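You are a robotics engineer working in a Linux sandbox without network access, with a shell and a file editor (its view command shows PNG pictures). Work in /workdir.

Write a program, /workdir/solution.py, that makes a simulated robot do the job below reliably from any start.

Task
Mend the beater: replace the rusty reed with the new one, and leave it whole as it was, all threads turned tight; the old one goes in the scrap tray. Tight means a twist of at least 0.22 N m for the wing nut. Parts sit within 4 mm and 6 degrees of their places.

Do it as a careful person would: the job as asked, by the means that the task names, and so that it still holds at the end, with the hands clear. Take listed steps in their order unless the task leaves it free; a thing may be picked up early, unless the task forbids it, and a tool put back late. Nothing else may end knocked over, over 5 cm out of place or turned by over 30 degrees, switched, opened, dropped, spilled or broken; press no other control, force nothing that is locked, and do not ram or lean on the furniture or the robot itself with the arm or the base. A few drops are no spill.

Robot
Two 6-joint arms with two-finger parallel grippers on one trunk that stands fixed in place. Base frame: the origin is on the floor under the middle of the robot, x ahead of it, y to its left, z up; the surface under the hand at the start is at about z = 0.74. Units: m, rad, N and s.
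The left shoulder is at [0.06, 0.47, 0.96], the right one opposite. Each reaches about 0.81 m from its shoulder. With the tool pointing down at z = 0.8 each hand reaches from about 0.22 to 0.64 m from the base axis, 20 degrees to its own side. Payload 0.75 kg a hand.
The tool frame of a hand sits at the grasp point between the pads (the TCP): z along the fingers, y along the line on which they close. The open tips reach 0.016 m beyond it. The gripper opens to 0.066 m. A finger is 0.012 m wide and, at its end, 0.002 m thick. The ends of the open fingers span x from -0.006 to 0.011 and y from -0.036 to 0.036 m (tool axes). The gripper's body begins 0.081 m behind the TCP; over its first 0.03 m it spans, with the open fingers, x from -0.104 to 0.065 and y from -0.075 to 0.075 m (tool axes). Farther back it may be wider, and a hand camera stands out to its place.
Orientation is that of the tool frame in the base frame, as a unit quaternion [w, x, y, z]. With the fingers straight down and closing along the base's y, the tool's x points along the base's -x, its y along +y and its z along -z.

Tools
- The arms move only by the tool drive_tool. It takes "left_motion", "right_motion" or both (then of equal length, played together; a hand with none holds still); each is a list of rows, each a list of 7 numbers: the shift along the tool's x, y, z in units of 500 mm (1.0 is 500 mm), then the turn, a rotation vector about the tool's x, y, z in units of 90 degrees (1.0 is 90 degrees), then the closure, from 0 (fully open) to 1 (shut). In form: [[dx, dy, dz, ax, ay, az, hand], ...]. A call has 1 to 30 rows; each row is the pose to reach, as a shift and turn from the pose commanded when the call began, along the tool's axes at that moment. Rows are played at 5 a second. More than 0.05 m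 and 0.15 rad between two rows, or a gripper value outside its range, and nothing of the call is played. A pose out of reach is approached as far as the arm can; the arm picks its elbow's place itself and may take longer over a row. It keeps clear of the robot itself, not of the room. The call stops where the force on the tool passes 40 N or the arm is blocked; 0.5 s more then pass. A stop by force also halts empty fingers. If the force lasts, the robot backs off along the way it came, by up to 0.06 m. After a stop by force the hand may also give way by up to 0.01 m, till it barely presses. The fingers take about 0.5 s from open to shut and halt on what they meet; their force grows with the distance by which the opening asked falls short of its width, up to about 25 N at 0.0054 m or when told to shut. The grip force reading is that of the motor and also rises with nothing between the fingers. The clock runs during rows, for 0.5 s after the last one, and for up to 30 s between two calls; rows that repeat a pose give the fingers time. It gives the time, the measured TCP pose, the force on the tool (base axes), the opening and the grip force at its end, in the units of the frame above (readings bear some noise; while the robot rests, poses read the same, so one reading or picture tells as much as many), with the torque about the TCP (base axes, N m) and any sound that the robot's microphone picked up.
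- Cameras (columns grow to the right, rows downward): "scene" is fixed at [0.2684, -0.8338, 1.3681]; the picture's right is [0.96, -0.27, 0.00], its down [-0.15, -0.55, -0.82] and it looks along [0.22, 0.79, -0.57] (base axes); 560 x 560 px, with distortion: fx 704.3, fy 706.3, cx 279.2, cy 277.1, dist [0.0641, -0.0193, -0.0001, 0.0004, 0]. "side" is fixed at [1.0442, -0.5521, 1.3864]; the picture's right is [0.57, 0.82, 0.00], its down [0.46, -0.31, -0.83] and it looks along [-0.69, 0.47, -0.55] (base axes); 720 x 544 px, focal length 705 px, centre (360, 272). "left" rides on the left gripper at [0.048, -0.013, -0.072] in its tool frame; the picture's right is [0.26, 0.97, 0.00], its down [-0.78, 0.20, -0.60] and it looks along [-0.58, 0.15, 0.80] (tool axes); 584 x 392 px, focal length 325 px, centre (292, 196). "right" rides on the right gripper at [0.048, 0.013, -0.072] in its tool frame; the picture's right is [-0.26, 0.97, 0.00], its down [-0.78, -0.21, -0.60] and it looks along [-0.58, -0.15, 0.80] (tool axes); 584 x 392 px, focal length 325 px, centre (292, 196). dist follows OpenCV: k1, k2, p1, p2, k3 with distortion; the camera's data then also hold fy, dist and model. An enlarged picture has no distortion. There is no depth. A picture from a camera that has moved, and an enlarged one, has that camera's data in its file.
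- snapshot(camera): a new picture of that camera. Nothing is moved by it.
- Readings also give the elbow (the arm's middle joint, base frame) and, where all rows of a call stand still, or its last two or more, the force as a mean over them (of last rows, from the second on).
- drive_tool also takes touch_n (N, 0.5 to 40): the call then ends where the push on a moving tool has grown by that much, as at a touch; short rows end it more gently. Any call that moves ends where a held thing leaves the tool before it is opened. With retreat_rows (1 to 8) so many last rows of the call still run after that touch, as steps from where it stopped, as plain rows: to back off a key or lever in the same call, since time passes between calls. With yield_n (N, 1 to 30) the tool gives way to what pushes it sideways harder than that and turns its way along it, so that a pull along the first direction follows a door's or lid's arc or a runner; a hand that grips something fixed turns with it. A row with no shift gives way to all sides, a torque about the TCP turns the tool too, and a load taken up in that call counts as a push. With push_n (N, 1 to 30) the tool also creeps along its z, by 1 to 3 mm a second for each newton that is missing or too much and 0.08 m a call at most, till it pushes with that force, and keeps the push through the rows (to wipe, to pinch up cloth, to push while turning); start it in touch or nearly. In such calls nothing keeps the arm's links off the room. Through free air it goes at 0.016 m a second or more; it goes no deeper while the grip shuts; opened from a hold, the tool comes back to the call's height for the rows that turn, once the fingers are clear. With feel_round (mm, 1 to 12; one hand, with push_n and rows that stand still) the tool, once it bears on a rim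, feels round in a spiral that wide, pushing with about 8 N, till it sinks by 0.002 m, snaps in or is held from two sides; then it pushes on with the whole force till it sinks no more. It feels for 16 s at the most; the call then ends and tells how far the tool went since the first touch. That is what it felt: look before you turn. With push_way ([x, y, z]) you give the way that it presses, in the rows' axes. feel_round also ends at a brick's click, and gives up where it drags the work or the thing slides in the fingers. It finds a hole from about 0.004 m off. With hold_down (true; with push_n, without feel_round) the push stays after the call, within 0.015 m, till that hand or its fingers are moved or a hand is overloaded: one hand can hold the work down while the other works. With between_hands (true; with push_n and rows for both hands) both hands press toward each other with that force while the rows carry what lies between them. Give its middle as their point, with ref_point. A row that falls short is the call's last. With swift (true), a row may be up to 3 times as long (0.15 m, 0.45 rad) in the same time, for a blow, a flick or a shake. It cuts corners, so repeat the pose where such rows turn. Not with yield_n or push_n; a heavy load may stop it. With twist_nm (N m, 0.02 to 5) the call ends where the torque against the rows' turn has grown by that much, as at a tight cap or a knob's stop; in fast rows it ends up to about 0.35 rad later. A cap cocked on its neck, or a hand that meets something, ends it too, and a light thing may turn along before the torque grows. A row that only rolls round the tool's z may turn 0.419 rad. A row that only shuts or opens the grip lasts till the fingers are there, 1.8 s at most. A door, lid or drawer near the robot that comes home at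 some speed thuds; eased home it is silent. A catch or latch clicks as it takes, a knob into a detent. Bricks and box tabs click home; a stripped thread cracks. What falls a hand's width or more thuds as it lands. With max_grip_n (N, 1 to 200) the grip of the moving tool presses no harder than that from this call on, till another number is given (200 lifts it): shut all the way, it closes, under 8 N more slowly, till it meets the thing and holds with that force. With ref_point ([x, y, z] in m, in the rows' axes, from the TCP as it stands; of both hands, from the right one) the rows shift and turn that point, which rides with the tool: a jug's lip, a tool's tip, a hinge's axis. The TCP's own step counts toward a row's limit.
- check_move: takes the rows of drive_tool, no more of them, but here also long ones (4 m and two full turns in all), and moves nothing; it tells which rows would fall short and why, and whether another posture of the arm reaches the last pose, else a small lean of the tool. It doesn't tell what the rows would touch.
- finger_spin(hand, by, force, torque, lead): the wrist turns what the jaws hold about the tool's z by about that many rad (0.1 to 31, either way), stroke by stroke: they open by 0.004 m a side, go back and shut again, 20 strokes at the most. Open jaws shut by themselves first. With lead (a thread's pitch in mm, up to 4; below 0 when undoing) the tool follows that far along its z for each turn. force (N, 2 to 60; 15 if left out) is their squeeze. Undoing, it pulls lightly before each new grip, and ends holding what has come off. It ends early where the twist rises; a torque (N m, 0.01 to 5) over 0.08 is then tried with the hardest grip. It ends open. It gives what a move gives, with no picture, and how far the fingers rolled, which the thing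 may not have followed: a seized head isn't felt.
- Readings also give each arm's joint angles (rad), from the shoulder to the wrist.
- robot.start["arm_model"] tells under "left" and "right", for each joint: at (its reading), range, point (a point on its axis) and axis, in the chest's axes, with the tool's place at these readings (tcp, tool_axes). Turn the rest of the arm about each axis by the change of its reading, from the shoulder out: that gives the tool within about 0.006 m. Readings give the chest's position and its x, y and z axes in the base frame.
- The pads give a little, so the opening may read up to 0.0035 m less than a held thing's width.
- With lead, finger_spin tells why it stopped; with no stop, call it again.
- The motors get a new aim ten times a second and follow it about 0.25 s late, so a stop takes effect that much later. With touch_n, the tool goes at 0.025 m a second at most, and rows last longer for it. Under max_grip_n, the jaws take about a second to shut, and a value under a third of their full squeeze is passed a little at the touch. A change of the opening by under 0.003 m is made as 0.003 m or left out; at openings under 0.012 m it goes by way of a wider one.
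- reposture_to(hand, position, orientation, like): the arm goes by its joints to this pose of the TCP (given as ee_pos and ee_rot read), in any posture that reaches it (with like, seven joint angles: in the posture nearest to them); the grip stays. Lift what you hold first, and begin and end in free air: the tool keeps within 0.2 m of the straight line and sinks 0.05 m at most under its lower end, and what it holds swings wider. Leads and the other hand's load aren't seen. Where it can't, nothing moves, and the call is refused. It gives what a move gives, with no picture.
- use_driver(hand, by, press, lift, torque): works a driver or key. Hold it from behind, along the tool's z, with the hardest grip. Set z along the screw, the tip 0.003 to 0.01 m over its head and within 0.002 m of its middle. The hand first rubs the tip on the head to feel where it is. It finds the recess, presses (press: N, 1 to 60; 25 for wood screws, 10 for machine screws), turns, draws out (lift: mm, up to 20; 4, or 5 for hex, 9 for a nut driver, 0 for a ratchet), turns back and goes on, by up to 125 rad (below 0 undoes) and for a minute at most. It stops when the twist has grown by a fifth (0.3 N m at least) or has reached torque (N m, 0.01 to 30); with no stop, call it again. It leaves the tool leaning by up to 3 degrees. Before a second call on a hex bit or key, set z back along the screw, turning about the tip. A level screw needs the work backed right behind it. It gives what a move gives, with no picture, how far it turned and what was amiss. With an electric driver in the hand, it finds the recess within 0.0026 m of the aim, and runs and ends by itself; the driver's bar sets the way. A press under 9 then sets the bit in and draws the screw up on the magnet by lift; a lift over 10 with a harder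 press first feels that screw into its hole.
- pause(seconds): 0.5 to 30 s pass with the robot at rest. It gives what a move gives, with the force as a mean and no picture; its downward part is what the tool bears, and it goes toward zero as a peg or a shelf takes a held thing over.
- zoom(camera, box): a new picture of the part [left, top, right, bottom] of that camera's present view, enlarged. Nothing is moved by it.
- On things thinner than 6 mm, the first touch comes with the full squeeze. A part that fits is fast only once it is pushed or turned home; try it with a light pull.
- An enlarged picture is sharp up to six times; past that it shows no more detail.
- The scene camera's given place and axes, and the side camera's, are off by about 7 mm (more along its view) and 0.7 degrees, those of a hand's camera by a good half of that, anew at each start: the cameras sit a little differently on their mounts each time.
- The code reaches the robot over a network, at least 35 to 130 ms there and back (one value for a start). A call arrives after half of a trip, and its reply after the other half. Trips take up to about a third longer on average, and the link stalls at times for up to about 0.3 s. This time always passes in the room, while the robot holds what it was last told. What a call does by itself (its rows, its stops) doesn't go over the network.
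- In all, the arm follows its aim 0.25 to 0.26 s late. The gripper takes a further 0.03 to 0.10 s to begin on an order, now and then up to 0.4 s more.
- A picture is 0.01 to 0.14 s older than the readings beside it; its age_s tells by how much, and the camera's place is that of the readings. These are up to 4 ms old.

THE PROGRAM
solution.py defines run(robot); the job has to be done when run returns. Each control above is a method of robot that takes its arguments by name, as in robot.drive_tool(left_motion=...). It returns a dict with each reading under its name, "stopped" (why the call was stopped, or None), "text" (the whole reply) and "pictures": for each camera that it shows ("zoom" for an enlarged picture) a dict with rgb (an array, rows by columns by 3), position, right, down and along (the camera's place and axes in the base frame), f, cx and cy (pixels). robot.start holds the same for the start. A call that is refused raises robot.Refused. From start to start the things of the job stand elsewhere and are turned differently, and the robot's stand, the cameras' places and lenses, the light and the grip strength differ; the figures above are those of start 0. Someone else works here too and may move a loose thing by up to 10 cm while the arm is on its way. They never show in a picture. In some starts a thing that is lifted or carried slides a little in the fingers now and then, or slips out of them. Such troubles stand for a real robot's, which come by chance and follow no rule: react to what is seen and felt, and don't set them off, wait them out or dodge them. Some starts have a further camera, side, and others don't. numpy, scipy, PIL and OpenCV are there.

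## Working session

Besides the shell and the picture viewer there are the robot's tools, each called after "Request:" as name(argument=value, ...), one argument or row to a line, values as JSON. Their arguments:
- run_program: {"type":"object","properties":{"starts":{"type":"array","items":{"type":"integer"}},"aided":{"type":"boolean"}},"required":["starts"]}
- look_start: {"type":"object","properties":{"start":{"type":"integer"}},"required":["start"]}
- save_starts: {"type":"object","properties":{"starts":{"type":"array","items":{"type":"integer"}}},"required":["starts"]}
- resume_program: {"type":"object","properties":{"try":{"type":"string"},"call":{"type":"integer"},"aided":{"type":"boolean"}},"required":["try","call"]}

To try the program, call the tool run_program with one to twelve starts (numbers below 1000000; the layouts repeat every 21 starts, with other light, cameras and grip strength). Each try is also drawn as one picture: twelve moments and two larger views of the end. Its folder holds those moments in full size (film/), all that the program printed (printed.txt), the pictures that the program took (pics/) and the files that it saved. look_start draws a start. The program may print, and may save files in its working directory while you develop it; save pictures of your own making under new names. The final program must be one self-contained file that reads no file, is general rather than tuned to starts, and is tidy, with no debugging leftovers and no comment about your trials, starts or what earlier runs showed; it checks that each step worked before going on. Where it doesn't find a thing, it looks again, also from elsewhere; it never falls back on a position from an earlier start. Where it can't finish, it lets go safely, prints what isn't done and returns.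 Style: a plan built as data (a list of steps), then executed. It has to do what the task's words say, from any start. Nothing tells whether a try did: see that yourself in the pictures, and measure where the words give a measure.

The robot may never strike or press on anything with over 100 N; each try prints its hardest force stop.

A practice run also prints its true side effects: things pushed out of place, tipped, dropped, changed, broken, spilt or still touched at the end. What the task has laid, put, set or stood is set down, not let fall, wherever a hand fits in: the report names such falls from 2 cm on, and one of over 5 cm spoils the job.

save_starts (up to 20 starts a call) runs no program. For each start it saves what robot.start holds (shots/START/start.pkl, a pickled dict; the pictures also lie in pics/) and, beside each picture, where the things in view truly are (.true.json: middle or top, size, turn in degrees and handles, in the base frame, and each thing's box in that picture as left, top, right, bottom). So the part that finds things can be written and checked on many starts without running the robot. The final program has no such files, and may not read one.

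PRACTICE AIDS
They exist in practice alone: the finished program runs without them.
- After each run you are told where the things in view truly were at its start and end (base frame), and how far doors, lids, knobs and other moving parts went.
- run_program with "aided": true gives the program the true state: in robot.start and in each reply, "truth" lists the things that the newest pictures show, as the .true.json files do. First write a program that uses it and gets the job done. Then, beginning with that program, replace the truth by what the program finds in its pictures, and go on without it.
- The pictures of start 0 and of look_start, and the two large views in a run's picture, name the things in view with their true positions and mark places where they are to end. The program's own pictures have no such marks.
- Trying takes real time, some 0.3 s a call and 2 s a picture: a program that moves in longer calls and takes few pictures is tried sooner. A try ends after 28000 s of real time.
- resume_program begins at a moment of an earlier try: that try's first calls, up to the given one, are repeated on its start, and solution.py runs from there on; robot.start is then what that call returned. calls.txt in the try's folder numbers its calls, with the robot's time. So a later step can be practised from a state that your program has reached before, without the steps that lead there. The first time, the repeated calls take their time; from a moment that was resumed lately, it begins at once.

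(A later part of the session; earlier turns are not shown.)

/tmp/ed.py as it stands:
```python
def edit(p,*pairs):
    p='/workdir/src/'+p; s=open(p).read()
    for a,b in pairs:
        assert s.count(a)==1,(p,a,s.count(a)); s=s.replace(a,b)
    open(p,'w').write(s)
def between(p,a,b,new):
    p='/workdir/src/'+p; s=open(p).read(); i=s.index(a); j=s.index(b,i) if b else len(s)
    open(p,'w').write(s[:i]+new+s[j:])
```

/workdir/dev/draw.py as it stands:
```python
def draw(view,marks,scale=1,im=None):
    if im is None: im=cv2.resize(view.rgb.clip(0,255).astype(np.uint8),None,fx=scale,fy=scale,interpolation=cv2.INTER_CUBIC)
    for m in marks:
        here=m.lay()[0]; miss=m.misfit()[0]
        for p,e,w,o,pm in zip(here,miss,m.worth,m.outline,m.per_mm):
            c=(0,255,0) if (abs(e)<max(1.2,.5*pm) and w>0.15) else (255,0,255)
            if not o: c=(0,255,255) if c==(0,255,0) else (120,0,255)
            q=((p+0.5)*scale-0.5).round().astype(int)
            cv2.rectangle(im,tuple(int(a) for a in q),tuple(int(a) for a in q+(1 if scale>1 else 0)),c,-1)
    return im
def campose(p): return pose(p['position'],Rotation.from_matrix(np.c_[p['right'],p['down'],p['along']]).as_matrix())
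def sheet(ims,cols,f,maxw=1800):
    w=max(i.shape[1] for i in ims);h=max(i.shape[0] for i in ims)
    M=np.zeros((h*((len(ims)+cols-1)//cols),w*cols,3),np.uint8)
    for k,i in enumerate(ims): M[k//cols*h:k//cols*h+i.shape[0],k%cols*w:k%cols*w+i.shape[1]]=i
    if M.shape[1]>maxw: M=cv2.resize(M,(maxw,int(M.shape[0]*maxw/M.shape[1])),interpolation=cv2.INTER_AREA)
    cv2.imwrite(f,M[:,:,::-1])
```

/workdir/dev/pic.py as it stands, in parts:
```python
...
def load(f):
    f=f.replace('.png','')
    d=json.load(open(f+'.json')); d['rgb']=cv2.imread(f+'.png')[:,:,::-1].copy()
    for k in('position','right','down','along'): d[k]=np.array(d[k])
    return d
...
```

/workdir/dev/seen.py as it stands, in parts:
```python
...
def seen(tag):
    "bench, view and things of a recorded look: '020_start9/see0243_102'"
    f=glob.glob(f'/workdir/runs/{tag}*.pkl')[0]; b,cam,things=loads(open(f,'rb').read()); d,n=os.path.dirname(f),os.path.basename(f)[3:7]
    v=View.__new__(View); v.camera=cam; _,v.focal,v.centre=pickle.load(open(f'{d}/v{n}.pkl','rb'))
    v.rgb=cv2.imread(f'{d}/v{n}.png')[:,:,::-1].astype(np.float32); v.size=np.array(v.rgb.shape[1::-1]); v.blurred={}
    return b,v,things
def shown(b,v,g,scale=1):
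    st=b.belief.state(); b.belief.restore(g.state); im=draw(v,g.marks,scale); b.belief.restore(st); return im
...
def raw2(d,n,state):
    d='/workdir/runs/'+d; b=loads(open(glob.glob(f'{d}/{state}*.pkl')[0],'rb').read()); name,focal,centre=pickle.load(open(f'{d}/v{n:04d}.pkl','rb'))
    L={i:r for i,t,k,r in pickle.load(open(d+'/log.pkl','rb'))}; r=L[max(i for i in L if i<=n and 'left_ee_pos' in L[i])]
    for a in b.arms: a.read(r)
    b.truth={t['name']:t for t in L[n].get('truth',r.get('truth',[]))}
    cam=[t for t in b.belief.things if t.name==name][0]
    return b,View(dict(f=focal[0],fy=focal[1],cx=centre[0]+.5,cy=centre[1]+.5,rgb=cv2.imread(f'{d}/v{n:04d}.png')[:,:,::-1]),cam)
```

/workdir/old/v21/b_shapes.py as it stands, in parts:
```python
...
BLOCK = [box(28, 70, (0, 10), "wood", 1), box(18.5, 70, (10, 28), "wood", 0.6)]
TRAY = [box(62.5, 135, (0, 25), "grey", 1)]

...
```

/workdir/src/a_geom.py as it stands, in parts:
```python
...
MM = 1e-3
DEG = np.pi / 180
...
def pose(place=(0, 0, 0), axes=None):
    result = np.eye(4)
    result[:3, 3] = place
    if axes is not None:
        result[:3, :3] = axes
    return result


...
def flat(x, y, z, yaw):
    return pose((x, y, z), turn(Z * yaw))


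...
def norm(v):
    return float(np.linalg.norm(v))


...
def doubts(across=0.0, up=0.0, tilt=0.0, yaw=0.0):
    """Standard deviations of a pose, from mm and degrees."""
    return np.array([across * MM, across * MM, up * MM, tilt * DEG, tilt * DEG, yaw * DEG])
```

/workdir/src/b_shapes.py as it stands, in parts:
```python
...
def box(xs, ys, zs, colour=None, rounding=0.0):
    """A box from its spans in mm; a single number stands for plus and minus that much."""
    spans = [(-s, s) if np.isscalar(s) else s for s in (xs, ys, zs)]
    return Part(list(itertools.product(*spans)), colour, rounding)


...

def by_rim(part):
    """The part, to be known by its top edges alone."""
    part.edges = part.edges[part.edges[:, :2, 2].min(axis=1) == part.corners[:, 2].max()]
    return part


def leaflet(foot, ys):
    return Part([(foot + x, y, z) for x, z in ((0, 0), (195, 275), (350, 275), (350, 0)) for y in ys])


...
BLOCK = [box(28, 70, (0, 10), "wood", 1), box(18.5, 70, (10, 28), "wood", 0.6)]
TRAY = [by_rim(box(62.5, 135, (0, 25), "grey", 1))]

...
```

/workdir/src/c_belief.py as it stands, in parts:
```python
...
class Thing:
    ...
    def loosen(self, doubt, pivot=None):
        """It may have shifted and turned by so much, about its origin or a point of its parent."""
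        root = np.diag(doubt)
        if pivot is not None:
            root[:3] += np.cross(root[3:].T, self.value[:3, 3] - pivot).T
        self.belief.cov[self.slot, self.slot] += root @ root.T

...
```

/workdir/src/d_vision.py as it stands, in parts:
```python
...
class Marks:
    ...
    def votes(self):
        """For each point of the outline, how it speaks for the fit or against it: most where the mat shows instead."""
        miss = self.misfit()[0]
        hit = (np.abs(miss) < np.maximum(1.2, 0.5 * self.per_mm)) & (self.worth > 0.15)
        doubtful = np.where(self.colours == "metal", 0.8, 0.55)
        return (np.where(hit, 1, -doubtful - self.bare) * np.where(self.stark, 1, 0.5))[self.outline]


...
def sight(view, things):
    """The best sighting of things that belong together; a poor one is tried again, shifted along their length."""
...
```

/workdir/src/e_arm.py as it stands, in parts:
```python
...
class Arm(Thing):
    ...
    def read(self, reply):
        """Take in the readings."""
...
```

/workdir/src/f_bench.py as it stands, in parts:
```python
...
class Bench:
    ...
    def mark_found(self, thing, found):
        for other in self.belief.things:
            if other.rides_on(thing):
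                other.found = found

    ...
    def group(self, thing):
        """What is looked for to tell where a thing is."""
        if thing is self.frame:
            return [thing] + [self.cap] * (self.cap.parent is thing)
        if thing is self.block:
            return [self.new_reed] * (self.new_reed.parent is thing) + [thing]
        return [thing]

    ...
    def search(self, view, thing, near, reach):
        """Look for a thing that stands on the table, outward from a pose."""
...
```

```bash
cd /workdir && sed -n 291,560p src/i_job.py; cat src/z_run.py; cat dev/go.py dev/harness.py dev/seen.py
```

```text
    def scrap_reed(self):
        reed = self.old_reed
        for _ in range(2):
            choice = self.scrap_place()
            if choice is None:
                raise Trouble("no arm can take the rusty reed to the tray")
            _, arm, grasp, place, path = choice
            if reed.parent is not arm:
                self.lift_out(arm, reed, grasp)
        self.travel(arm, raised(place, 0.04) @ inv(reed.value))
        was = self.tray.pose
        self.confirm(arm.camera, self.tray)
        onto = self.tray.pose @ inv(was)
        self.check(arm, arm.line(raised(onto @ place, 0.008) @ inv(reed.value), speed=0.04))
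        self.check(arm, arm.line(onto @ place @ inv(reed.value), speed=0.015, free=False))
        path = [onto @ stop @ inv(reed.value) for stop in path]
        arm.drive([arm.aim] * 6, np.linspace(0.018, FULL_OPENING, 6))
        arm.load = None
        reed.hang_on(self.tray)
        reed.found = False
        self.check(arm, arm.line(*path, speed=0.03, free=False))
        self.withdraw(arm)

    # ---- fitting

    def post_watcher(self, arm, seat, points):
        """The cameras that watch the load go to its seat: its own hand's, and the other's from the side."""
        other, room = self.other(arm), arm.body(arm.solve(self.frame.pose @ seat @ inv(arm.load.value)))
        heading = yaw_of(self.frame.pose) - (35, 15, 50)[self.troubles % 3] * DEG * other.sign
        posted = self.go_to_look(other, points, heading, 60 * DEG, 0.24, room, 30)
        other.loosen(np.r_[np.zeros(6), 3 * SLACK, np.zeros(6)])
        return [arm.camera] + [other.camera] * posted

    def watch(self, arm, cameras, points):
        """See how the load lies to the frame; either may have been nudged."""
        thing = arm.load
        self.frame.loosen(doubts(0.5, yaw=0.2))
        thing.loosen(doubts(0.2, 0.3, 0.3, 0.3), FINGER_TIP)
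        frame_shown = load_shown = False
        for camera in cameras:
            view = self.view(camera, None if camera is arm.camera or thing is self.new_reed else points)
            shown = self.see_again(view, self.frame, NUDGED, need=0.78)
            frame_shown |= shown
            load_shown |= (shown or camera is arm.camera) and self.see_load(arm, view)
        if not frame_shown:
            self.astray.append(self.frame)
        if not (frame_shown and load_shown):
            raise Trouble(f"the {(thing if frame_shown else self.frame).name} does not show")
        if self.is_askew(thing):
            raise Trouble(f"the {thing.name} sits askew in the fingers")

    def misfit(self, thing, goal, keys):
        """By how much a thing's key points miss their places at a goal on the frame."""
        return at(inv(self.frame.pose) @ thing.pose, keys) - at(goal, keys)

    def round_keys(self, place, keys):
        """Points a little above and below the key points of a part at a place on the frame."""
        return at(self.frame.pose @ place, np.concatenate([keys + Z * 0.025, keys - Z * 0.04]))

    def align(self, arm, goal, keys, cameras, across, free):
        """Look and correct until the load's key points are within so many mm of a goal on the frame."""
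        thing, points = arm.load, self.round_keys(goal, keys)
        for attempt in range(4):
            self.watch(arm, cameras, points)
            miss = self.misfit(thing, goal, keys) / MM
            if np.hypot(*miss.T[:2]).max() < across * (1.4 + 0.15 * attempt) and np.abs(miss[:, 2]).max() < 2:
                if attempt or not free:
                    break
            target, held = self.frame.pose @ goal @ inv(thing.value), at(thing.value, keys)
            if free:
                self.check(arm, arm.approach(target, held, 1.3 * across, 1.6))
            elif np.abs(miss).max() < 8:
                self.check(arm, arm.settle(target, held, across, 2.0, 1.5, 4))
            else:
                raise Trouble(f"the {thing.name} has caught on the frame")

    def enter(self, arm, seat, keys, cameras, entry, across, free):
        """Bring the load through an opening that begins so high above its seat and leaves so many mm to spare."""
        thing = arm.load

        def tool(goal):
            return self.frame.pose @ goal @ inv(thing.value)

        for attempt in range(7):
            mouth = pose(turn(Z * 2.4 * attempt) @ X * 0.35 * MM * np.sqrt(max(attempt - 1, 0))) @ raised(seat, entry)
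            self.check(arm, arm.line(tool(raised(mouth, 0.005)), speed=0.025))
            self.align(arm, raised(mouth, 0.003), keys, cameras, across, free)
            if free:
                self.check(arm, arm.approach(tool(mouth), at(thing.value, keys), across, 1.1, 6))
            depth = self.misfit(thing, mouth, keys)[:, 2].mean() + min(entry + 0.001, 0.007)
            self.check(arm, arm.line(raised(arm.pose, -depth), speed=0.012, free=False))
            self.watch(arm, cameras, self.round_keys(mouth, keys))
            if self.misfit(thing, mouth, keys)[:, 2].max() < -0.003:
                return
        raise Trouble(f"the {thing.name} does not go in")

    def fit(self, arm, seat, keys, entries):
        """Put the load into its seat through each of its entries, let go, and see that it sits there."""
        thing = arm.load
        self.travel(arm, self.ways_out(thing, self.frame.pose @ seat)[-1] @ inv(thing.value))
        for number, (entry, across) in enumerate(entries):
            points = self.round_keys(raised(seat, entry), keys)
            cameras = self.post_watcher(arm, seat, points)
            if number == 0:
                thing.loosen(0.4 * SLID, FINGER_TIP)
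                self.watch(arm, cameras, np.r_[points, corners([thing])])
                way = self.ways_out(thing, self.frame.pose @ seat)[1:]
                self.check(arm, arm.line(*[place @ inv(thing.value) for place in reversed(way)], speed=0.04))
            self.enter(arm, seat, keys, cameras, entry, across, number == 0)
        self.check(arm, arm.line(self.frame.pose @ raised(seat, -0.001) @ inv(thing.value), speed=0.02, free=False))
        self.let_go(arm, self.frame)
        self.withdraw(arm)
        thing.loosen(doubts(0.5, 3, 1.5, 0.3))
        for camera in reversed(cameras):
            self.confirm(camera, thing, None if camera is arm.camera or thing is self.new_reed else self.round_keys(seat, keys))
        if not self.is_seated(thing):
            raise Trouble(f"the {thing.name} does not sit in its place")

    def is_seated(self, part):
        """Whether a part is in its place on the frame; a nut, anywhere on its thread."""
        if part.parent is not self.frame:
            return False
        if part.shape is NUT:
            step = gap(self.seat(part), part.value)
            return norm(step[:2]) < 0.003 and step[2] < 0.003
        ends = at(part.value, (0.114 * Y, -0.114 * Y)) - self.seat(part)[:3, 3]
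        return np.all(np.abs(ends[:, 0]) < 0.0035) and np.all(np.abs(ends[:, 2]) < 0.003)

    def take_for_frame(self, part):
        """Pick a part up so that it can be put on the frame; gives the arm and the seat."""
        if self.is_askew(part) or (part.parent in self.arms and part is not self.new_reed and not self.seat_for(part)):
            self.lay_aside(part)
        for _ in range(2):
            choice = self.seat_for(part)
            if choice is None:
                raise Trouble(f"no arm can take the {part.name} to the frame")
            _, arm, grasp, seat = choice
            if part.parent is not arm:
                self.lift_out(arm, part, grasp)
        return arm, seat

    def fit_reed(self):
        if not self.is_seated(self.new_reed):
            keys = np.array([0.114 * Y, -0.114 * Y])
            self.fit(*self.take_for_frame(self.new_reed), keys, [(0.081, 0.9), (0.0125, 1.6)])

    def fit_cap(self):
        if not self.is_seated(self.cap):
            self.fit(*self.take_for_frame(self.cap), np.array([STUD_SPAN * Y, -STUD_SPAN * Y]), [(0.036, 0.8)])

    def screw_on(self, side):
        nut = self.nuts[side]
        if not self.is_seated(nut):
            self.cap.loosen(doubts(0.8, 0.2, 0.1, 0.2))
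            self.fit(*self.take_for_frame(nut), np.zeros((1, 3)), [(STUD_TOP - THREAD_TOP, 0.5)])
            nut.pin(flat(*self.seat(nut)[:3, 3], yaw_of(nut.value)), doubts(0.1, 0.1, 0.2, INF))
        arm = self.reach_to_turn(nut, 1)
        for count in range(1, 20):
            near = nut.value[2, 3] < NUT_SEAT + 1.2 * PITCH
            stopped = self.half_turn(arm, nut, 1, 0.125 if near else 0.4, twist_nm=SNUG if near else 1.5 * SNUG)
            if (stopped or arm.twist > SNUG) and self.tighten(arm, nut):
                break
            self.wind_back(arm, 1)
            if count % 3 == 1 or stopped:
                self.recentre(arm, nut)
        else:
            raise Trouble(f"the {nut.name} does not get tight")
        self.stroke(arm, nut, -0.04, wait=0)
        arm.grip(FOR_NUT.opening, 3)
        self.withdraw(arm)
        nut.loosen(doubts(0, 2, 0, 8))
        self.confirm(arm.camera, nut)
        if nut.value[2, 3] > NUT_SEAT + 0.0025:
            raise Trouble(f"the {nut.name} is not down on the cap")

    def tighten(self, arm, nut):
        """Turn the nut on in small steps, reading the twist after each; gives whether it got tight."""
        twists = [0.0]
        while min(twists[-2:]) < ENOUGH or twists[-1] < TIGHT:
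            if arm.joints[5] > 2.8 or (len(twists) > 4 and max(twists) < SNUG):
                return False
            if self.stroke(arm, nut, 0.06, 0.03, wait=0) or arm.width < FOR_NUT.width - 0.006:
                if max(twists) < ENOUGH:
                    raise Trouble(f"the fingers slipped off the {nut.name}")
                break
            twists.append(arm.twist)
        return True

    # ---- trouble

    def back_off(self, arm):
        """Take a hand up and away from whatever it was at; a load that it has lost is to be looked for."""
        thing = arm.load
        if thing is self.frame:
            self.let_go(arm, self.table)
            self.astray.append(thing)
        elif thing and arm.width < arm.held_width - 0.004:
            arm.load = None
            thing.hang_on(self.table)
            self.astray.append(thing)
        if not arm.load:
            if arm.opening < arm.width + 0.001:
                arm.grip(min(max(arm.width + 0.025, 0.04), 0.056), 3)
            if arm.pose[2, 3] < TABLE_HEIGHT + 0.2:
                self.withdraw(arm)
            return
        seat = self.frame.pose @ self.seat(thing)
        low = seat if norm(gap(thing.pose, seat)[:2]) < 0.02 else flat(*thing.pose[:2, 3], TABLE_HEIGHT + 0.01, 0)
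        rise = self.ways_out(thing, low)[1][2, 3] - thing.pose[2, 3]
        if rise > 0:
            self.check(arm, arm.line(raised(arm.pose, rise), speed=0.03))

    def shows_at(self, thing, parent, value):
        """Whether a part that has gone astray is at this place."""
        before = self.belief.state(), thing.parent
        thing.place(value, doubts(2, 2, 2, 20 if thing.shape is NUT else 2), parent)
        self.mark_found(thing, True)
        arm = min(self.arms, key=lambda arm: norm(arm.shoulder - thing.pose[:3, 3]) + bool(arm.load))
        points = corners([thing])
        for heading in (-40, -90):
            if self.go_to_look(arm, points, heading * DEG * arm.sign, 50 * DEG, 0.3):
                view = self.view(arm.camera, points)
                if parent is not self.table:
                    self.see_again(view, parent, NUDGED)
                if self.see(view, [thing], need=0.75):
                    return True
        thing.parent = before[1]
        self.belief.restore(before[0])
        self.mark_found(thing, False)
        return False

    def recover(self):
        """Get the hands clear, and find what is not where it was."""
        self.troubles += 1
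        for arm in self.arms:
            self.back_off(arm)
        while self.astray:
            thing = self.astray[0]
            near = flat(*thing.pose[:2, 3], TABLE_HEIGHT, yaw_of(thing.pose))
            parent, value = self.origins.get(thing, (self.table, None))
            if parent is self.table or not self.shows_at(thing, parent, value):
                self.mark_found(thing, False)
                self.find(thing, near)
            self.astray = [other for other in self.astray if other is not thing]

    def clear_hands(self):
        for arm in self.arms:
            self.rest(arm)

    def put_down(self, arm):
        """Leave the work: what the hand holds is laid aside or, where that cannot be, lowered till it bears."""
        with contextlib.suppress(Trouble):
            self.back_off(arm)
            if arm.load:
                self.lay_aside(arm.load)
        if arm.load:
            arm.line(raised(arm.pose, self.table.pose[2, 3] - corners([arm.load])[:, 2].min()), free=False, touch_n=12)
            self.let_go(arm, self.table)
            self.withdraw(arm)
        self.rest(arm)


PLAN = [("find the beater", Job.survey),
        ("find the new reed", lambda job: job.locate(job.block, -0.22)),
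        ("find the scrap tray", lambda job: job.locate(job.tray, 0.27)),
        ("bring the beater within reach", Job.fetch_beater),
        ("take off the right nut", lambda job: job.unscrew("right")),
        ("take off the left nut", lambda job: job.unscrew("left")),
        ("take off the cap", Job.remove_cap),
        ("lay the rusty reed in the tray", Job.scrap_reed),
        ("set the new reed in the frame", Job.fit_reed),
        ("put the cap back", Job.fit_cap),
        ("screw the right nut on tight", lambda job: job.screw_on("right")),
        ("screw the left nut on tight", lambda job: job.screw_on("left")),
        ("put the beater back in its place", Job.return_beater),
        ("take the hands clear", Job.clear_hands)]
TRIES = 5


def carry_out(robot, job, words, step):
    """Try a step until it has worked; gives whether it did."""
    for attempt in range(TRIES):
        try:
            if attempt:
                job.recover()
            step(job)
            return True
        except (Trouble, robot.Refused) as trouble:
            print(f"Trying to {words}: {trouble}.")
    return False


def run(robot):
    job = Job(robot)
    for number, (words, step) in enumerate(PLAN):
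        if not carry_out(robot, job, words, step):
            for arm in job.arms:
                with contextlib.suppress(Trouble, robot.Refused):
                    job.put_down(arm)
            print("Not done: " + "; ".join(words for words, _ in PLAN[number:]) + ".")
            return
    print("The beater is mended.")
def note(*a): open('trace.txt','a').write(' '.join(map(str,a))+'\n')
def _wrap(cls,name,after):
    f=getattr(cls,name)
    def g(s,*a,**k):
        r=f(s,*a,**k); note(s.link.robot.n,name,after(s,r,*a,**k)); return r
    setattr(cls,name,g)
_wrap(Job,'align',lambda s,r,arm,goal,keys,*a:s.misfit(arm.load,goal,keys).ravel()/MM)
_wrap(Job,'stroke',lambda s,r,arm,nut,*a,**k:f'z{nut.value[2,3]/MM:.2f} j{arm.joints[5]:.2f} T{arm.twist:.2f} w{arm.width} {"STOP" if r else ""}')
_wrap(Job,'shut_on',lambda s,r,arm,thing:f'{arm.name} {thing.name} w{arm.width}')
_wrap(Job,'see_load',lambda s,r,arm,view:f'{r} w{arm.width} {mm(arm.load.value)}')
_rec=Job.recover
def _recover(s):
    open(f'stateR_{s.link.robot.n}.pkl','wb').write(dumps(s)); _rec(s)
Job.recover=_recover
_init=Trouble.__init__
def _tinit(s,*a):
    _init(s,*a); note(_R[0].n,'TROUBLE',a,'>'.join(f.name for f in traceback.extract_stack()[-6:-1]))
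Trouble.__init__=_tinit
_R=[None]
def run(robot):
    R=_R[0]=Rec(robot,N0); first=0
    if STATE:
        job=restored(R); first=job.step
    else: job=Job(R)
    try:
        if STATE and getattr(job,'busy',False): job.recover()
        for i,(words,step) in enumerate(PLAN):
            if i<first or i>=LAST: continue
            job.step=i; job.busy=False; open(f'state{i}_{R.n}.pkl','wb').write(dumps(job)); job.busy=True
            note(f'[{i}] {words} call {R.n} t {job.link.reply["clock"]:.0f}')
            if not carry_out(R,job,words,step): print('FAILED',i); break
        else: print('DONE')
        job.step=i+1; job.busy=False; open(f'stateE_{R.n}.pkl','wb').write(dumps(job)); note('end',R.n,job.link.reply['clock'])
    except Exception: print(brief()); note(traceback.format_exc()); open(f'stateX_{R.n}.pkl','wb').write(dumps(job))
    finally: R.save()


# ---- development only
import pickle, io, time, base64, zlib, traceback, os
np.set_printoptions(precision=2, suppress=True, linewidth=200)
class _P(pickle.Pickler):
    def persistent_id(s, o):
        if isinstance(o, type) and globals().get(o.__name__) is o and o.__name__ in ('Part','Belief','Thing','Arm','Link','Bench','Job','View','Marks','Sighting','Mat','Trouble','Handling','Mover','Planner','Solids'): return o.__name__
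        if isinstance(o, Rec): return '@robot'
        if isinstance(o, list):
            for n in ('FRAME','CAP','NUT','BLOCK','TRAY','PALM','FURNITURE','NEIGHBOURS'):
                if o is globals()[n]: return n
        if isinstance(o, np.ndarray) and o.ndim == 3 and o.size > 100000: return '@image'
def dumps(o):
    f = io.BytesIO(); _P(f).dump(o); return zlib.compress(f.getvalue())
def loads(b, robot=None):
    class U(pickle.Unpickler):
        def persistent_load(s, i): return robot if i == '@robot' else None if i == '@image' else globals()[i]
    return U(io.BytesIO(zlib.decompress(b))).load()
class Rec:
    def __init__(s, robot, n=0): s.robot, s.start, s.Refused, s.log, s.n, s.truth = robot, robot.start, robot.Refused, [], n, robot.start.get('truth', [])
    def __getattr__(s, name):
        def f(**k):
            t0 = time.time(); r = getattr(s.robot, name)(**k); s.n += 1; r['real'] = time.time() - t0
            s.truth = r.get('truth', s.truth)
            s.log.append((s.n, name, k, {a: b for a, b in r.items() if a != 'pictures'}))
            if s.n % 20 == 0: s.save()
            if r.get('stopped') or r.get('heard'): open('trace.txt', 'a').write(f"{s.n} STOP {name} {(r['stopped'] or '')[:90]} {r.get('heard') or ''}\n")
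            return r
        return f
    def save(s): pickle.dump(s.log, open('log.pkl', 'wb'))
    def true(s, name): return [(np.array(t['centre']) * 1e3, t['yaw'], t['tilt']) for t in s.truth if t['name'] == name]
def mm(p): return np.r_[p[:3, 3] * 1e3, np.degrees(turn_of(p))]
def err(a, b): return gap(a, b) * [1e3, 1e3, 1e3, 57.3, 57.3, 57.3]
_see, _view, _k = Bench.see, Bench.view, [0]
def _dev_view(s, camera, points=None):
    v = _view(s, camera, points); v.n = s.link.robot.n
    cv2.imwrite(f'v{v.n:04d}.png', v.rgb[:, :, ::-1].astype(np.uint8)); pickle.dump((camera.name, v.focal, v.centre), open(f'v{v.n:04d}.pkl', 'wb')); return v
_sight = sight
_last = [None]
def sight(view, things):
    _last[0] = _sight(view, things); return _last[0]
def _dev_see(s, view, things, *a, **k):
    _k[0] += 1; tag = f'see{getattr(view, "n", 0):04d}_{_k[0]:03d}'; t0 = time.process_time()
    open(tag + '.pkl', 'wb').write(dumps((s, view.camera, things)))
    rel = inv(view.camera.pose) @ things[0].pose; before = things[0].pose; sp = things[0].spread_from(view.camera)
    _last[0] = None; ok = _see(s, view, things, *a, **k); g = _last[0]
    if g is None: open('sees.txt', 'a').write(f'{tag} {view.camera.name[:5]} {things[0].name} too few\n'); return ok
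    st = s.belief.state(); s.belief.restore(g.state)
    d = err(view.camera.pose @ rel, things[0].pose)
    cv2.imwrite(tag + '.jpg', draw(view, g.marks)[:, :, ::-1], [1, 92]); s.belief.restore(st)
    open('sees.txt', 'a').write(f'{tag} {view.camera.name[:5]} {"+".join(t.name for t in things)} ok={ok} n={g.count} share={g.share:.2f} surprise={g.surprise:.1f} moved={d} prior={sp * [1e3, 1e3, 1e3, 57.3, 57.3, 57.3]} {time.process_time() - t0:.1f}s\n')
    return ok
Bench.see, Bench.view = _dev_see, _dev_view
def restored(R):
    b = loads(base64.b64decode(STATE), R); b.link.reply = R.start
    for a in b.arms: a.read(R.start)
    return b
def show(b,arm,tag,target=None,names=('wing nut','loom beater')):
    r=b.link.reply; R=b.link.robot
    print(tag,R.n,'t',r['clock'],'' if target is None else err(target,arm.pose),'w',arm.width,'F',r[arm.name+'_force'],'Tz',r[arm.name+'_torque'][2],*[f'{p.astype(int).tolist()}{y:.0f}/{t}' for n in names for p,y,t in R.true(n)])
def brief():
    import sys
    t, e, tb = sys.exc_info(); return ' > '.join(f'{f.name}:{f.lineno}' for f in traceback.extract_tb(tb)[1:]) + f' {t.__name__}: {e}'
def tr(R,*names):
    return ' '.join(f'{n.split()[-1]}{p.round().astype(int).tolist()}{y:.0f}/{t}' for n in names for p,y,t in R.true(n))
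exec(open('/workdir/dev/env.py').read())
import os
def seen(tag):
    "bench, view and things of a recorded look: '020_start9/see0243_102'"
    f=glob.glob(f'/workdir/runs/{tag}*.pkl')[0]; b,cam,things=loads(open(f,'rb').read()); d,n=os.path.dirname(f),os.path.basename(f)[3:7]
    v=View.__new__(View); v.camera=cam; _,v.focal,v.centre=pickle.load(open(f'{d}/v{n}.pkl','rb'))
    v.rgb=cv2.imread(f'{d}/v{n}.png')[:,:,::-1].astype(np.float32); v.size=np.array(v.rgb.shape[1::-1]); v.blurred={}
    return b,v,things
def shown(b,v,g,scale=1):
    st=b.belief.state(); b.belief.restore(g.state); im=draw(v,g.marks,scale); b.belief.restore(st); return im
def moved(b,v,g,t):
    st=b.belief.state(); rel=inv(v.camera.pose)@t.pose; b.belief.restore(g.state); d=err(v.camera.pose@rel,t.pose); b.belief.restore(st); return d
def raw2(d,n,state):
    d='/workdir/runs/'+d; b=loads(open(glob.glob(f'{d}/{state}*.pkl')[0],'rb').read()); name,focal,centre=pickle.load(open(f'{d}/v{n:04d}.pkl','rb'))
    L={i:r for i,t,k,r in pickle.load(open(d+'/log.pkl','rb'))}; r=L[max(i for i in L if i<=n and 'left_ee_pos' in L[i])]
    for a in b.arms: a.read(r)
    b.truth={t['name']:t for t in L[n].get('truth',r.get('truth',[]))}
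    cam=[t for t in b.belief.things if t.name==name][0]
    return b,View(dict(f=focal[0],fy=focal[1],cx=centre[0]+.5,cy=centre[1]+.5,rgb=cv2.imread(f'{d}/v{n:04d}.png')[:,:,::-1]),cam)
```

```bash
cd /workdir && cp -r src old/v22 && cat /tmp/ed.py; cat dev/env.py; cat dev/reg.py; ls runs | tail -30; ls shots | head -30; for s in 101 110 113 116; do echo == $s; head -8 runs/022_start$s/trace.txt | cut -c1-200; done
```

```text
def edit(p,*pairs):
    p='/workdir/src/'+p; s=open(p).read()
    for a,b in pairs:
        assert s.count(a)==1,(p,a,s.count(a)); s=s.replace(a,b)
    open(p,'w').write(s)
def between(p,a,b,new):
    p='/workdir/src/'+p; s=open(p).read(); i=s.index(a); j=s.index(b,i) if b else len(s)
    open(p,'w').write(s[:i]+new+s[j:])
import glob,sys
sys.path.insert(0,'/workdir/dev')
from pic import load
import pickle,json,time
for f in sorted(glob.glob('/workdir/src/*.py')): exec(compile(open(f).read(),f,'exec'))
exec(open('/workdir/dev/draw.py').read())
np.set_printoptions(precision=2,suppress=True,linewidth=200)
def harness():
    exec(open('/workdir/dev/harness.py').read().split('_see, _view, _k')[0],globals())
harness()
# shares of recorded looks as they were, and with the thing falsely displaced
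exec(open('/workdir/dev/seen.py').read())
import re,collections,random
random.seed(int(sys.argv[2])); rng=np.random.default_rng(int(sys.argv[2]))
L=collections.defaultdict(list)
for f in sorted(glob.glob(f'/workdir/runs/{sys.argv[1]}*/sees.txt')):
    for l in open(f):
        m=re.match(r'(see\d+_\d+) (\S+) +(.*?) ok=(\w+) n=(\d+) share=([\d.]+)',l)
        if m and m[3]!='finger+finger' and int(m[1][3:7])>0 and m[4]=='True' and '_start14' not in f: L[m[3].replace('right ','').replace('left ','')].append((f.split('/')[3]+'/'+m[1],float(m[6])))
for k,v in L.items():
    good,bad=[],[]
    for tag,old in random.sample(v,min(len(v),int(sys.argv[3]))):
        b,vw,th=seen(tag); g=sight(vw,th); good.append((g.share,tag))
        t=b.base_of(th[0]) if k!='nut' else th[0]
        if t.parent in b.arms: continue
        a=rng.uniform(0,7); t.value=nudged(t.value,np.r_[np.array([np.cos(a),np.sin(a),0])*rng.uniform(.025,.09),0,0,rng.normal()*.15]); t.loosen(doubts(4,yaw=1.5))
        if sum(Marks(vw,x).count for x in th)<15: continue
        g=sight(vw,th)
        if g.count>=15: bad.append((g.share,tag,g.count))
    print(k,len(good),'right',np.percentile([g[0] for g in good],[0,5,10,25,50]),'wrong',len(bad),np.percentile([g[0] for g in bad] or [0],[50,75,90,95,100]),min(good)[1],max(bad,default=[0,''])[1:],flush=True)
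018_start6
019_start6
020_start0
020_start14
020_start18
020_start2
020_start3
020_start4
020_start7
020_start9
021_start1
021_start14
021_start19
021_start2
021_start4
021_start6
021_start7
021_start9
022_start100
022_start101
022_start102
022_start104
022_start105
022_start108
022_start110
022_start113
022_start115
022_start116
022_start117
022_start118
0
1
10
11
12
13
14
15
16
17
18
19
2
20
3
4
5
6
7
8
9
== 101
[0] find the beater call 0 t 0
[1] find the new reed call 24 t 56
[2] find the scrap tray call 30 t 69
36 TROUBLE ('the scrap tray is not where it seemed to be',) <module>>run>carry_out><lambda>>locate
44 TROUBLE ('the scrap tray is not where it seemed to be',) <module>>run>carry_out><lambda>>locate
52 TROUBLE ('the scrap tray is not where it seemed to be',) <module>>run>carry_out><lambda>>locate
60 TROUBLE ('the scrap tray is not where it seemed to be',) <module>>run>carry_out><lambda>>locate
68 TROUBLE ('the scrap tray is not where it seemed to be',) <module>>run>carry_out><lambda>>locate
== 110
[0] find the beater call 0 t 0
[1] find the new reed call 24 t 66
[2] find the scrap tray call 30 t 82
36 TROUBLE ('the scrap tray is not where it seemed to be',) <module>>run>carry_out><lambda>>locate
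44 TROUBLE ('the scrap tray is not where it seemed to be',) <module>>run>carry_out><lambda>>locate
52 TROUBLE ('the scrap tray is not where it seemed to be',) <module>>run>carry_out><lambda>>locate
60 TROUBLE ('the scrap tray is not where it seemed to be',) <module>>run>carry_out><lambda>>locate
68 TROUBLE ('the scrap tray is not where it seemed to be',) <module>>run>carry_out><lambda>>locate
== 113
[0] find the beater call 0 t 0
[1] find the new reed call 24 t 68
[2] find the scrap tray call 30 t 84
36 TROUBLE ('the scrap tray is not where it seemed to be',) <module>>run>carry_out><lambda>>locate
44 TROUBLE ('the scrap tray is not where it seemed to be',) <module>>run>carry_out><lambda>>locate
52 TROUBLE ('the scrap tray is not where it seemed to be',) <module>>run>carry_out><lambda>>locate
60 TROUBLE ('the scrap tray is not where it seemed to be',) <module>>run>carry_out><lambda>>locate
68 TROUBLE ('the scrap tray is not where it seemed to be',) <module>>run>carry_out><lambda>>locate
== 116
[0] find the beater call 0 t 0
[1] find the new reed call 24 t 60
[2] find the scrap tray call 30 t 73
36 TROUBLE ('the scrap tray is not where it seemed to be',) <module>>run>carry_out><lambda>>locate
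44 TROUBLE ('the scrap tray is not where it seemed to be',) <module>>run>carry_out><lambda>>locate
52 TROUBLE ('the scrap tray is not where it seemed to be',) <module>>run>carry_out><lambda>>locate
60 TROUBLE ('the scrap tray is not where it seemed to be',) <module>>run>carry_out><lambda>>locate
68 TROUBLE ('the scrap tray is not where it seemed to be',) <module>>run>carry_out><lambda>>locate
```

```bash
cd /workdir && export OMP_NUM_THREADS=1 OPENBLAS_NUM_THREADS=1 && python - <<'E'
exec(open('/tmp/ed.py').read())
between('b_shapes.py','def by_rim(part):','def leaflet(','')
edit('b_shapes.py',('TRAY = [by_rim(box(62.5, 135, (0, 25), "grey", 1))]','TRAY = [box(62.5, 135, (0, 25), "grey", 1)]'))
E
grep -n "tray" runs/021_start2/sees.txt | cut -c1-200; cat dev/draw.py; python - <<'E'
exec(open('/workdir/dev/seen.py').read())
import inspect
print([k for k in globals() if k in ('sheet','shown')])
E
cat dev/seen.py | tail -5 | cut -c1-300; ls runs/021_start2/state* runs/022_start101/state*
```

```text
20:see0035_020 left  scrap tray ok=True n=116 share=0.82 surprise=6.0 moved=[-2.94  0.76 -1.28  0.14  0.23 -0.11] prior=[1.32 1.43 1.02 0.18 0.18 0.19] 0.2s
21:see0037_021 left  scrap tray ok=True n=144 share=0.96 surprise=7.2 moved=[-2.54  0.85 -1.96  0.01  0.41  0.09] prior=[1.34 1.35 0.81 0.2  0.19 0.17] 0.0s
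def draw(view,marks,scale=1,im=None):
    if im is None: im=cv2.resize(view.rgb.clip(0,255).astype(np.uint8),None,fx=scale,fy=scale,interpolation=cv2.INTER_CUBIC)
    for m in marks:
        here=m.lay()[0]; miss=m.misfit()[0]
        for p,e,w,o,pm in zip(here,miss,m.worth,m.outline,m.per_mm):
            c=(0,255,0) if (abs(e)<max(1.2,.5*pm) and w>0.15) else (255,0,255)
            if not o: c=(0,255,255) if c==(0,255,0) else (120,0,255)
            q=((p+0.5)*scale-0.5).round().astype(int)
            cv2.rectangle(im,tuple(int(a) for a in q),tuple(int(a) for a in q+(1 if scale>1 else 0)),c,-1)
    return im
def campose(p): return pose(p['position'],Rotation.from_matrix(np.c_[p['right'],p['down'],p['along']]).as_matrix())
def sheet(ims,cols,f,maxw=1800):
    w=max(i.shape[1] for i in ims);h=max(i.shape[0] for i in ims)
    M=np.zeros((h*((len(ims)+cols-1)//cols),w*cols,3),np.uint8)
    for k,i in enumerate(ims): M[k//cols*h:k//cols*h+i.shape[0],k%cols*w:k%cols*w+i.shape[1]]=i
    if M.shape[1]>maxw: M=cv2.resize(M,(maxw,int(M.shape[0]*maxw/M.shape[1])),interpolation=cv2.INTER_AREA)
    cv2.imwrite(f,M[:,:,::-1])
['sheet', 'shown']
    L={i:r for i,t,k,r in pickle.load(open(d+'/log.pkl','rb'))}; r=L[max(i for i in L if i<=n and 'left_ee_pos' in L[i])]
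    for a in b.arms: a.read(r)
    b.truth={t['name']:t for t in L[n].get('truth',r.get('truth',[]))}
    cam=[t for t in b.belief.things if t.name==name][0]
    return b,View(dict(f=focal[0],fy=focal[1],cx=centre[0]+.5,cy=centre[1]+.5,rgb=cv2.imread(f'{d}/v{n:04d}.png')[:,:,::-1]),cam)
runs/021_start2/state0_0.pkl
runs/021_start2/state1_24.pkl
runs/021_start2/state2_30.pkl
runs/021_start2/state3_38.pkl
runs/021_start2/state4_56.pkl
runs/021_start2/state5_117.pkl
runs/021_start2/state6_183.pkl
runs/021_start2/state7_200.pkl
runs/021_start2/stateE_227.pkl
runs/021_start2/stateR_220.pkl
runs/021_start2/stateR_223.pkl
runs/021_start2/stateR_225.pkl
runs/021_start2/stateR_226.pkl
runs/022_start101/state0_0.pkl
runs/022_start101/state1_24.pkl
runs/022_start101/state2_30.pkl
runs/022_start101/stateE_68.pkl
runs/022_start101/stateR_36.pkl
runs/022_start101/stateR_44.pkl
runs/022_start101/stateR_52.pkl
runs/022_start101/stateR_60.pkl
```

```bash
cd /workdir && export OMP_NUM_THREADS=1 OPENBLAS_NUM_THREADS=1 && grep TROUBLE runs/021_start2/trace.txt | cut -c1-160; cat > /tmp/t.py <<'E'
exec(open('/workdir/dev/seen.py').read())
ims=[]
for d,n,st in (('021_start2',217,'stateR_220'),('021_start2',219,'stateR_220'),('021_start2',35,'stateR_220'),('021_start2',37,'stateR_220')):
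    b,v=raw2(d,n,st); b.mark_found(b.tray,True); b.tray.loosen(doubts(2,yaw=1))
    g=sight(v,[b.tray]); print(n,v.camera.name,g.count,g.share,g.surprise)
    ims.append(shown(b,v,g,2))
sheet(ims,2,'/tmp/a.png',1500)
E
python /tmp/t.py
```

```text
220 TROUBLE ('the scrap tray is not where it was',) <module>>run>carry_out>scrap_reed>confirm
223 TROUBLE ('the left arm finds no free way',) <module>>run>carry_out>scrap_reed>travel
225 TROUBLE ('the left arm finds no free way',) <module>>run>carry_out>scrap_reed>travel
226 TROUBLE ('the left arm finds no free way',) <module>>run>carry_out>scrap_reed>travel
227 TROUBLE ('the left arm finds no free way',) <module>>run>carry_out>scrap_reed>travel
217 left camera 17 1.0 1.0641661375197171
219 right camera 84 0.6120934787384378 11.548616933140215
35 left camera 80 0.7402061772629803 1.1225023480986833
37 left camera 103 0.971322780910245 9.40245733179406
```

View /tmp/a.png

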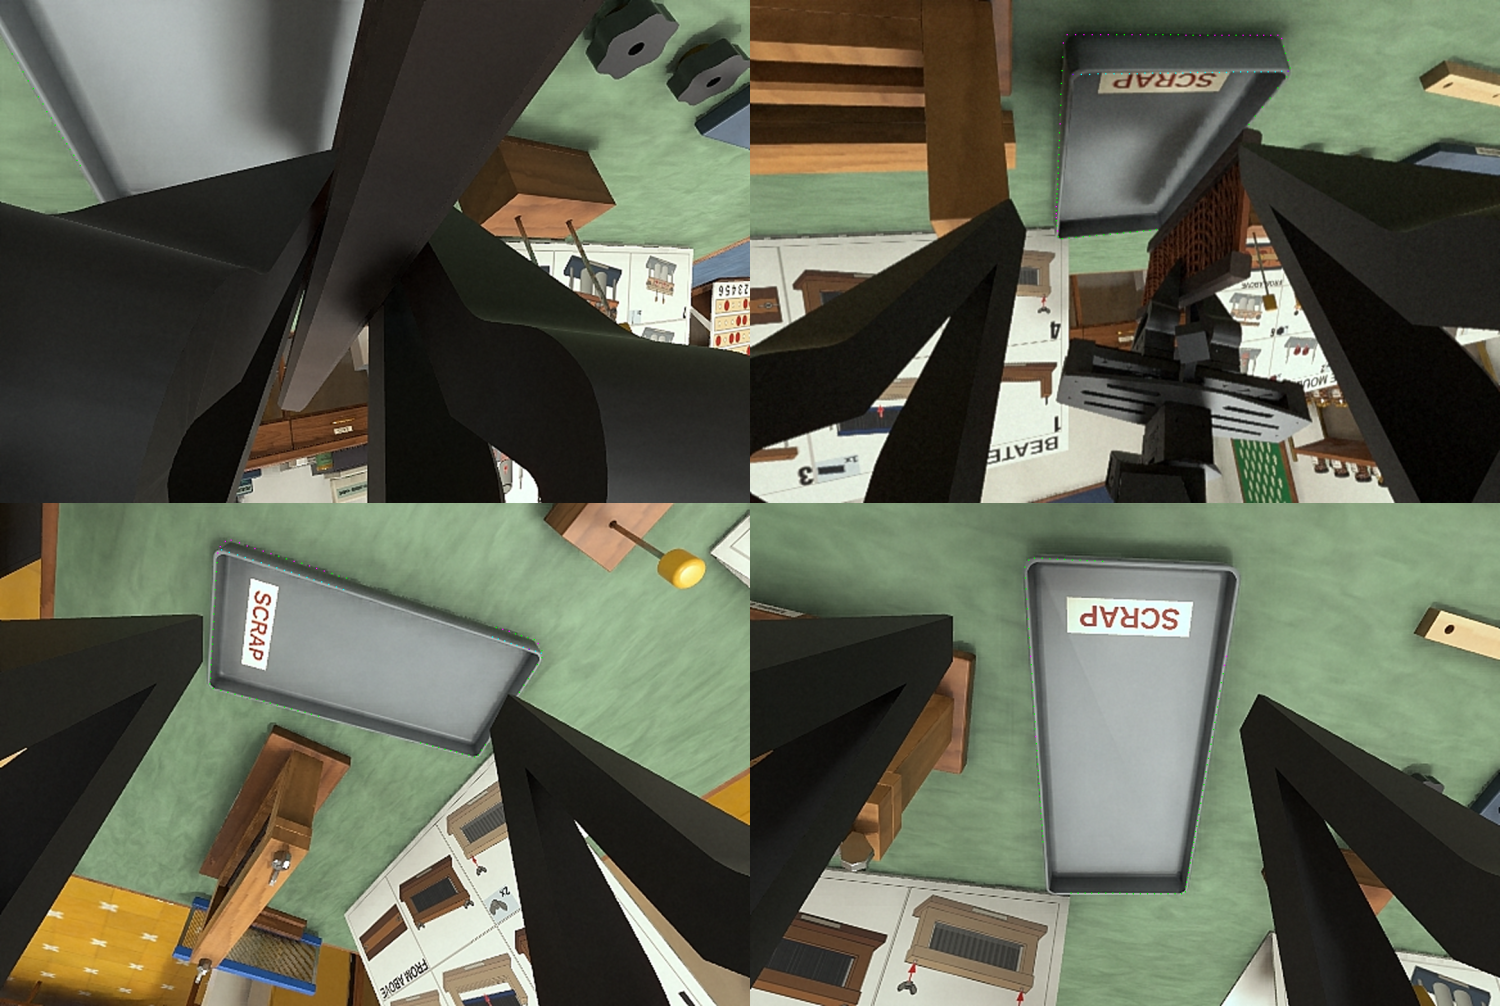

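```bash
cd /workdir && export OMP_NUM_THREADS=1 OPENBLAS_NUM_THREADS=1 && python - <<'E'
exec(open('/tmp/ed.py').read())
edit('d_vision.py',('''        return (np.where(hit, 1, -doubtful - self.bare) * np.where(self.stark, 1, 0.5))[self.outline]''',
'''        in_shade = (self.colours == "grey") & (self.points[:, 2] < 0.003)
        against = (doubtful + self.bare) * np.where(in_shade, 0.25, 1)
        return (np.where(hit, 1, -against) * np.where(self.stark, 1, 0.5))[self.outline]'''))
E
python /tmp/t.py
cat > dev/reg2.py <<'E'
# searches in recorded scene views: frame (start picture), block, tray
exec(open('/workdir/dev/seen.py').read())
import re
for d in sorted(glob.glob('/workdir/runs/'+sys.argv[1])):
    d=os.path.basename(d); out=d
    L={i:(t,k,r) for i,t,k,r in pickle.load(open(f'/workdir/runs/{d}/log.pkl','rb'))}
    for step,name,aside,tn in ((1,'block',-0.22,'reed block'),(2,'tray',0.27,'scrap tray')):
        f=glob.glob(f'/workdir/runs/{d}/state{step}_*.pkl')
        if not f: continue
        n=int(re.search(r'_(\d+).pkl',f[0])[1])+1
        if not os.path.exists(f'/workdir/runs/{d}/v{n:04d}.png'): continue
        b,v=raw2(d,n,f'state{step}_'); t=getattr(b,name); t0=time.time()
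        ok=b.search(v,t,b.frame.pose@flat(0,aside,0,90*DEG),0.3)
        tru=[x for i in L for x in L[i][2].get('truth',[]) if x['name']==tn][0]
        g=sight(v,b.group(t)) if ok else None
        out+=f' | {name} {ok} '+(f'{norm(t.pose[:2,3]-tru["centre"][:2])/MM:.0f}mm sh{g.share:.2f} n{g.count}' if ok else '')+f' {time.time()-t0:.0f}s'
    print(out,flush=True)
E
(python dev/reg2.py '022_start1[01][0-4]' > /tmp/r1.txt &  python dev/reg2.py '022_start1[01][5-9]' > /tmp/r2.txt; python dev/reg2.py '021*' > /tmp/r3.txt; wait); cat /tmp/r[123].txt
```

```text
217 left camera 17 1.0 1.0641661375197171
219 right camera 84 0.853953455362544 11.548616933140215
35 left camera 80 0.869482890816755 1.1225023480986833
37 left camera 103 0.971322780910245 9.40245733179406
022_start100 | block True 2mm sh0.95 n72 1s | tray True 1mm sh0.88 n92 1s
022_start101 | block True 10mm sh1.00 n64 1s | tray True 6mm sh0.88 n83 1s
022_start102 | block True 2mm sh0.92 n116 1s | tray True 3mm sh0.86 n69 70s
022_start104 | block True 1mm sh0.96 n148 1s | tray False  20s
022_start110 | block True 6mm sh0.89 n120 2s | tray True 1mm sh0.90 n74 1s
022_start113 | block True 5mm sh0.89 n84 2s | tray True 343mm sh0.84 n61 66s
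022_start105 | block True 25mm sh0.82 n125 46s | tray True 11mm sh0.94 n77 2s
022_start108 | block False  37s | tray True 9mm sh0.89 n85 67s
022_start115 | block True 8mm sh0.97 n75 1s | tray True 10mm sh0.97 n77 1s
022_start116 | block True 5mm sh0.97 n86 1s | tray True 5mm sh0.89 n81 1s
022_start117 | block False  30s | tray True 5mm sh0.77 n107 54s
022_start118 | block True 5mm sh0.96 n141 1s | tray False  25s
021_start1 | block True 2mm sh0.95 n115 1s | tray False  24s
021_start14 | block True 5mm sh0.98 n116 1s | tray False  25s
021_start19 | block True 12mm sh0.89 n118 2s | tray True 13mm sh0.87 n76 69s
021_start2 | block True 3mm sh0.97 n127 1s | tray False  39s
021_start4 | block True 7mm sh0.99 n69 1s | tray True 8mm sh0.98 n86 1s
021_start6 | block True 2mm sh1.00 n76 1s | tray True 4mm sh0.94 n87 1s
021_start7 | block True 4mm sh0.90 n83 1s | tray True 2mm sh0.96 n61 1s
021_start9 | block True 5mm sh0.98 n59 1s | tray True 9mm sh0.81 n80 64s
```

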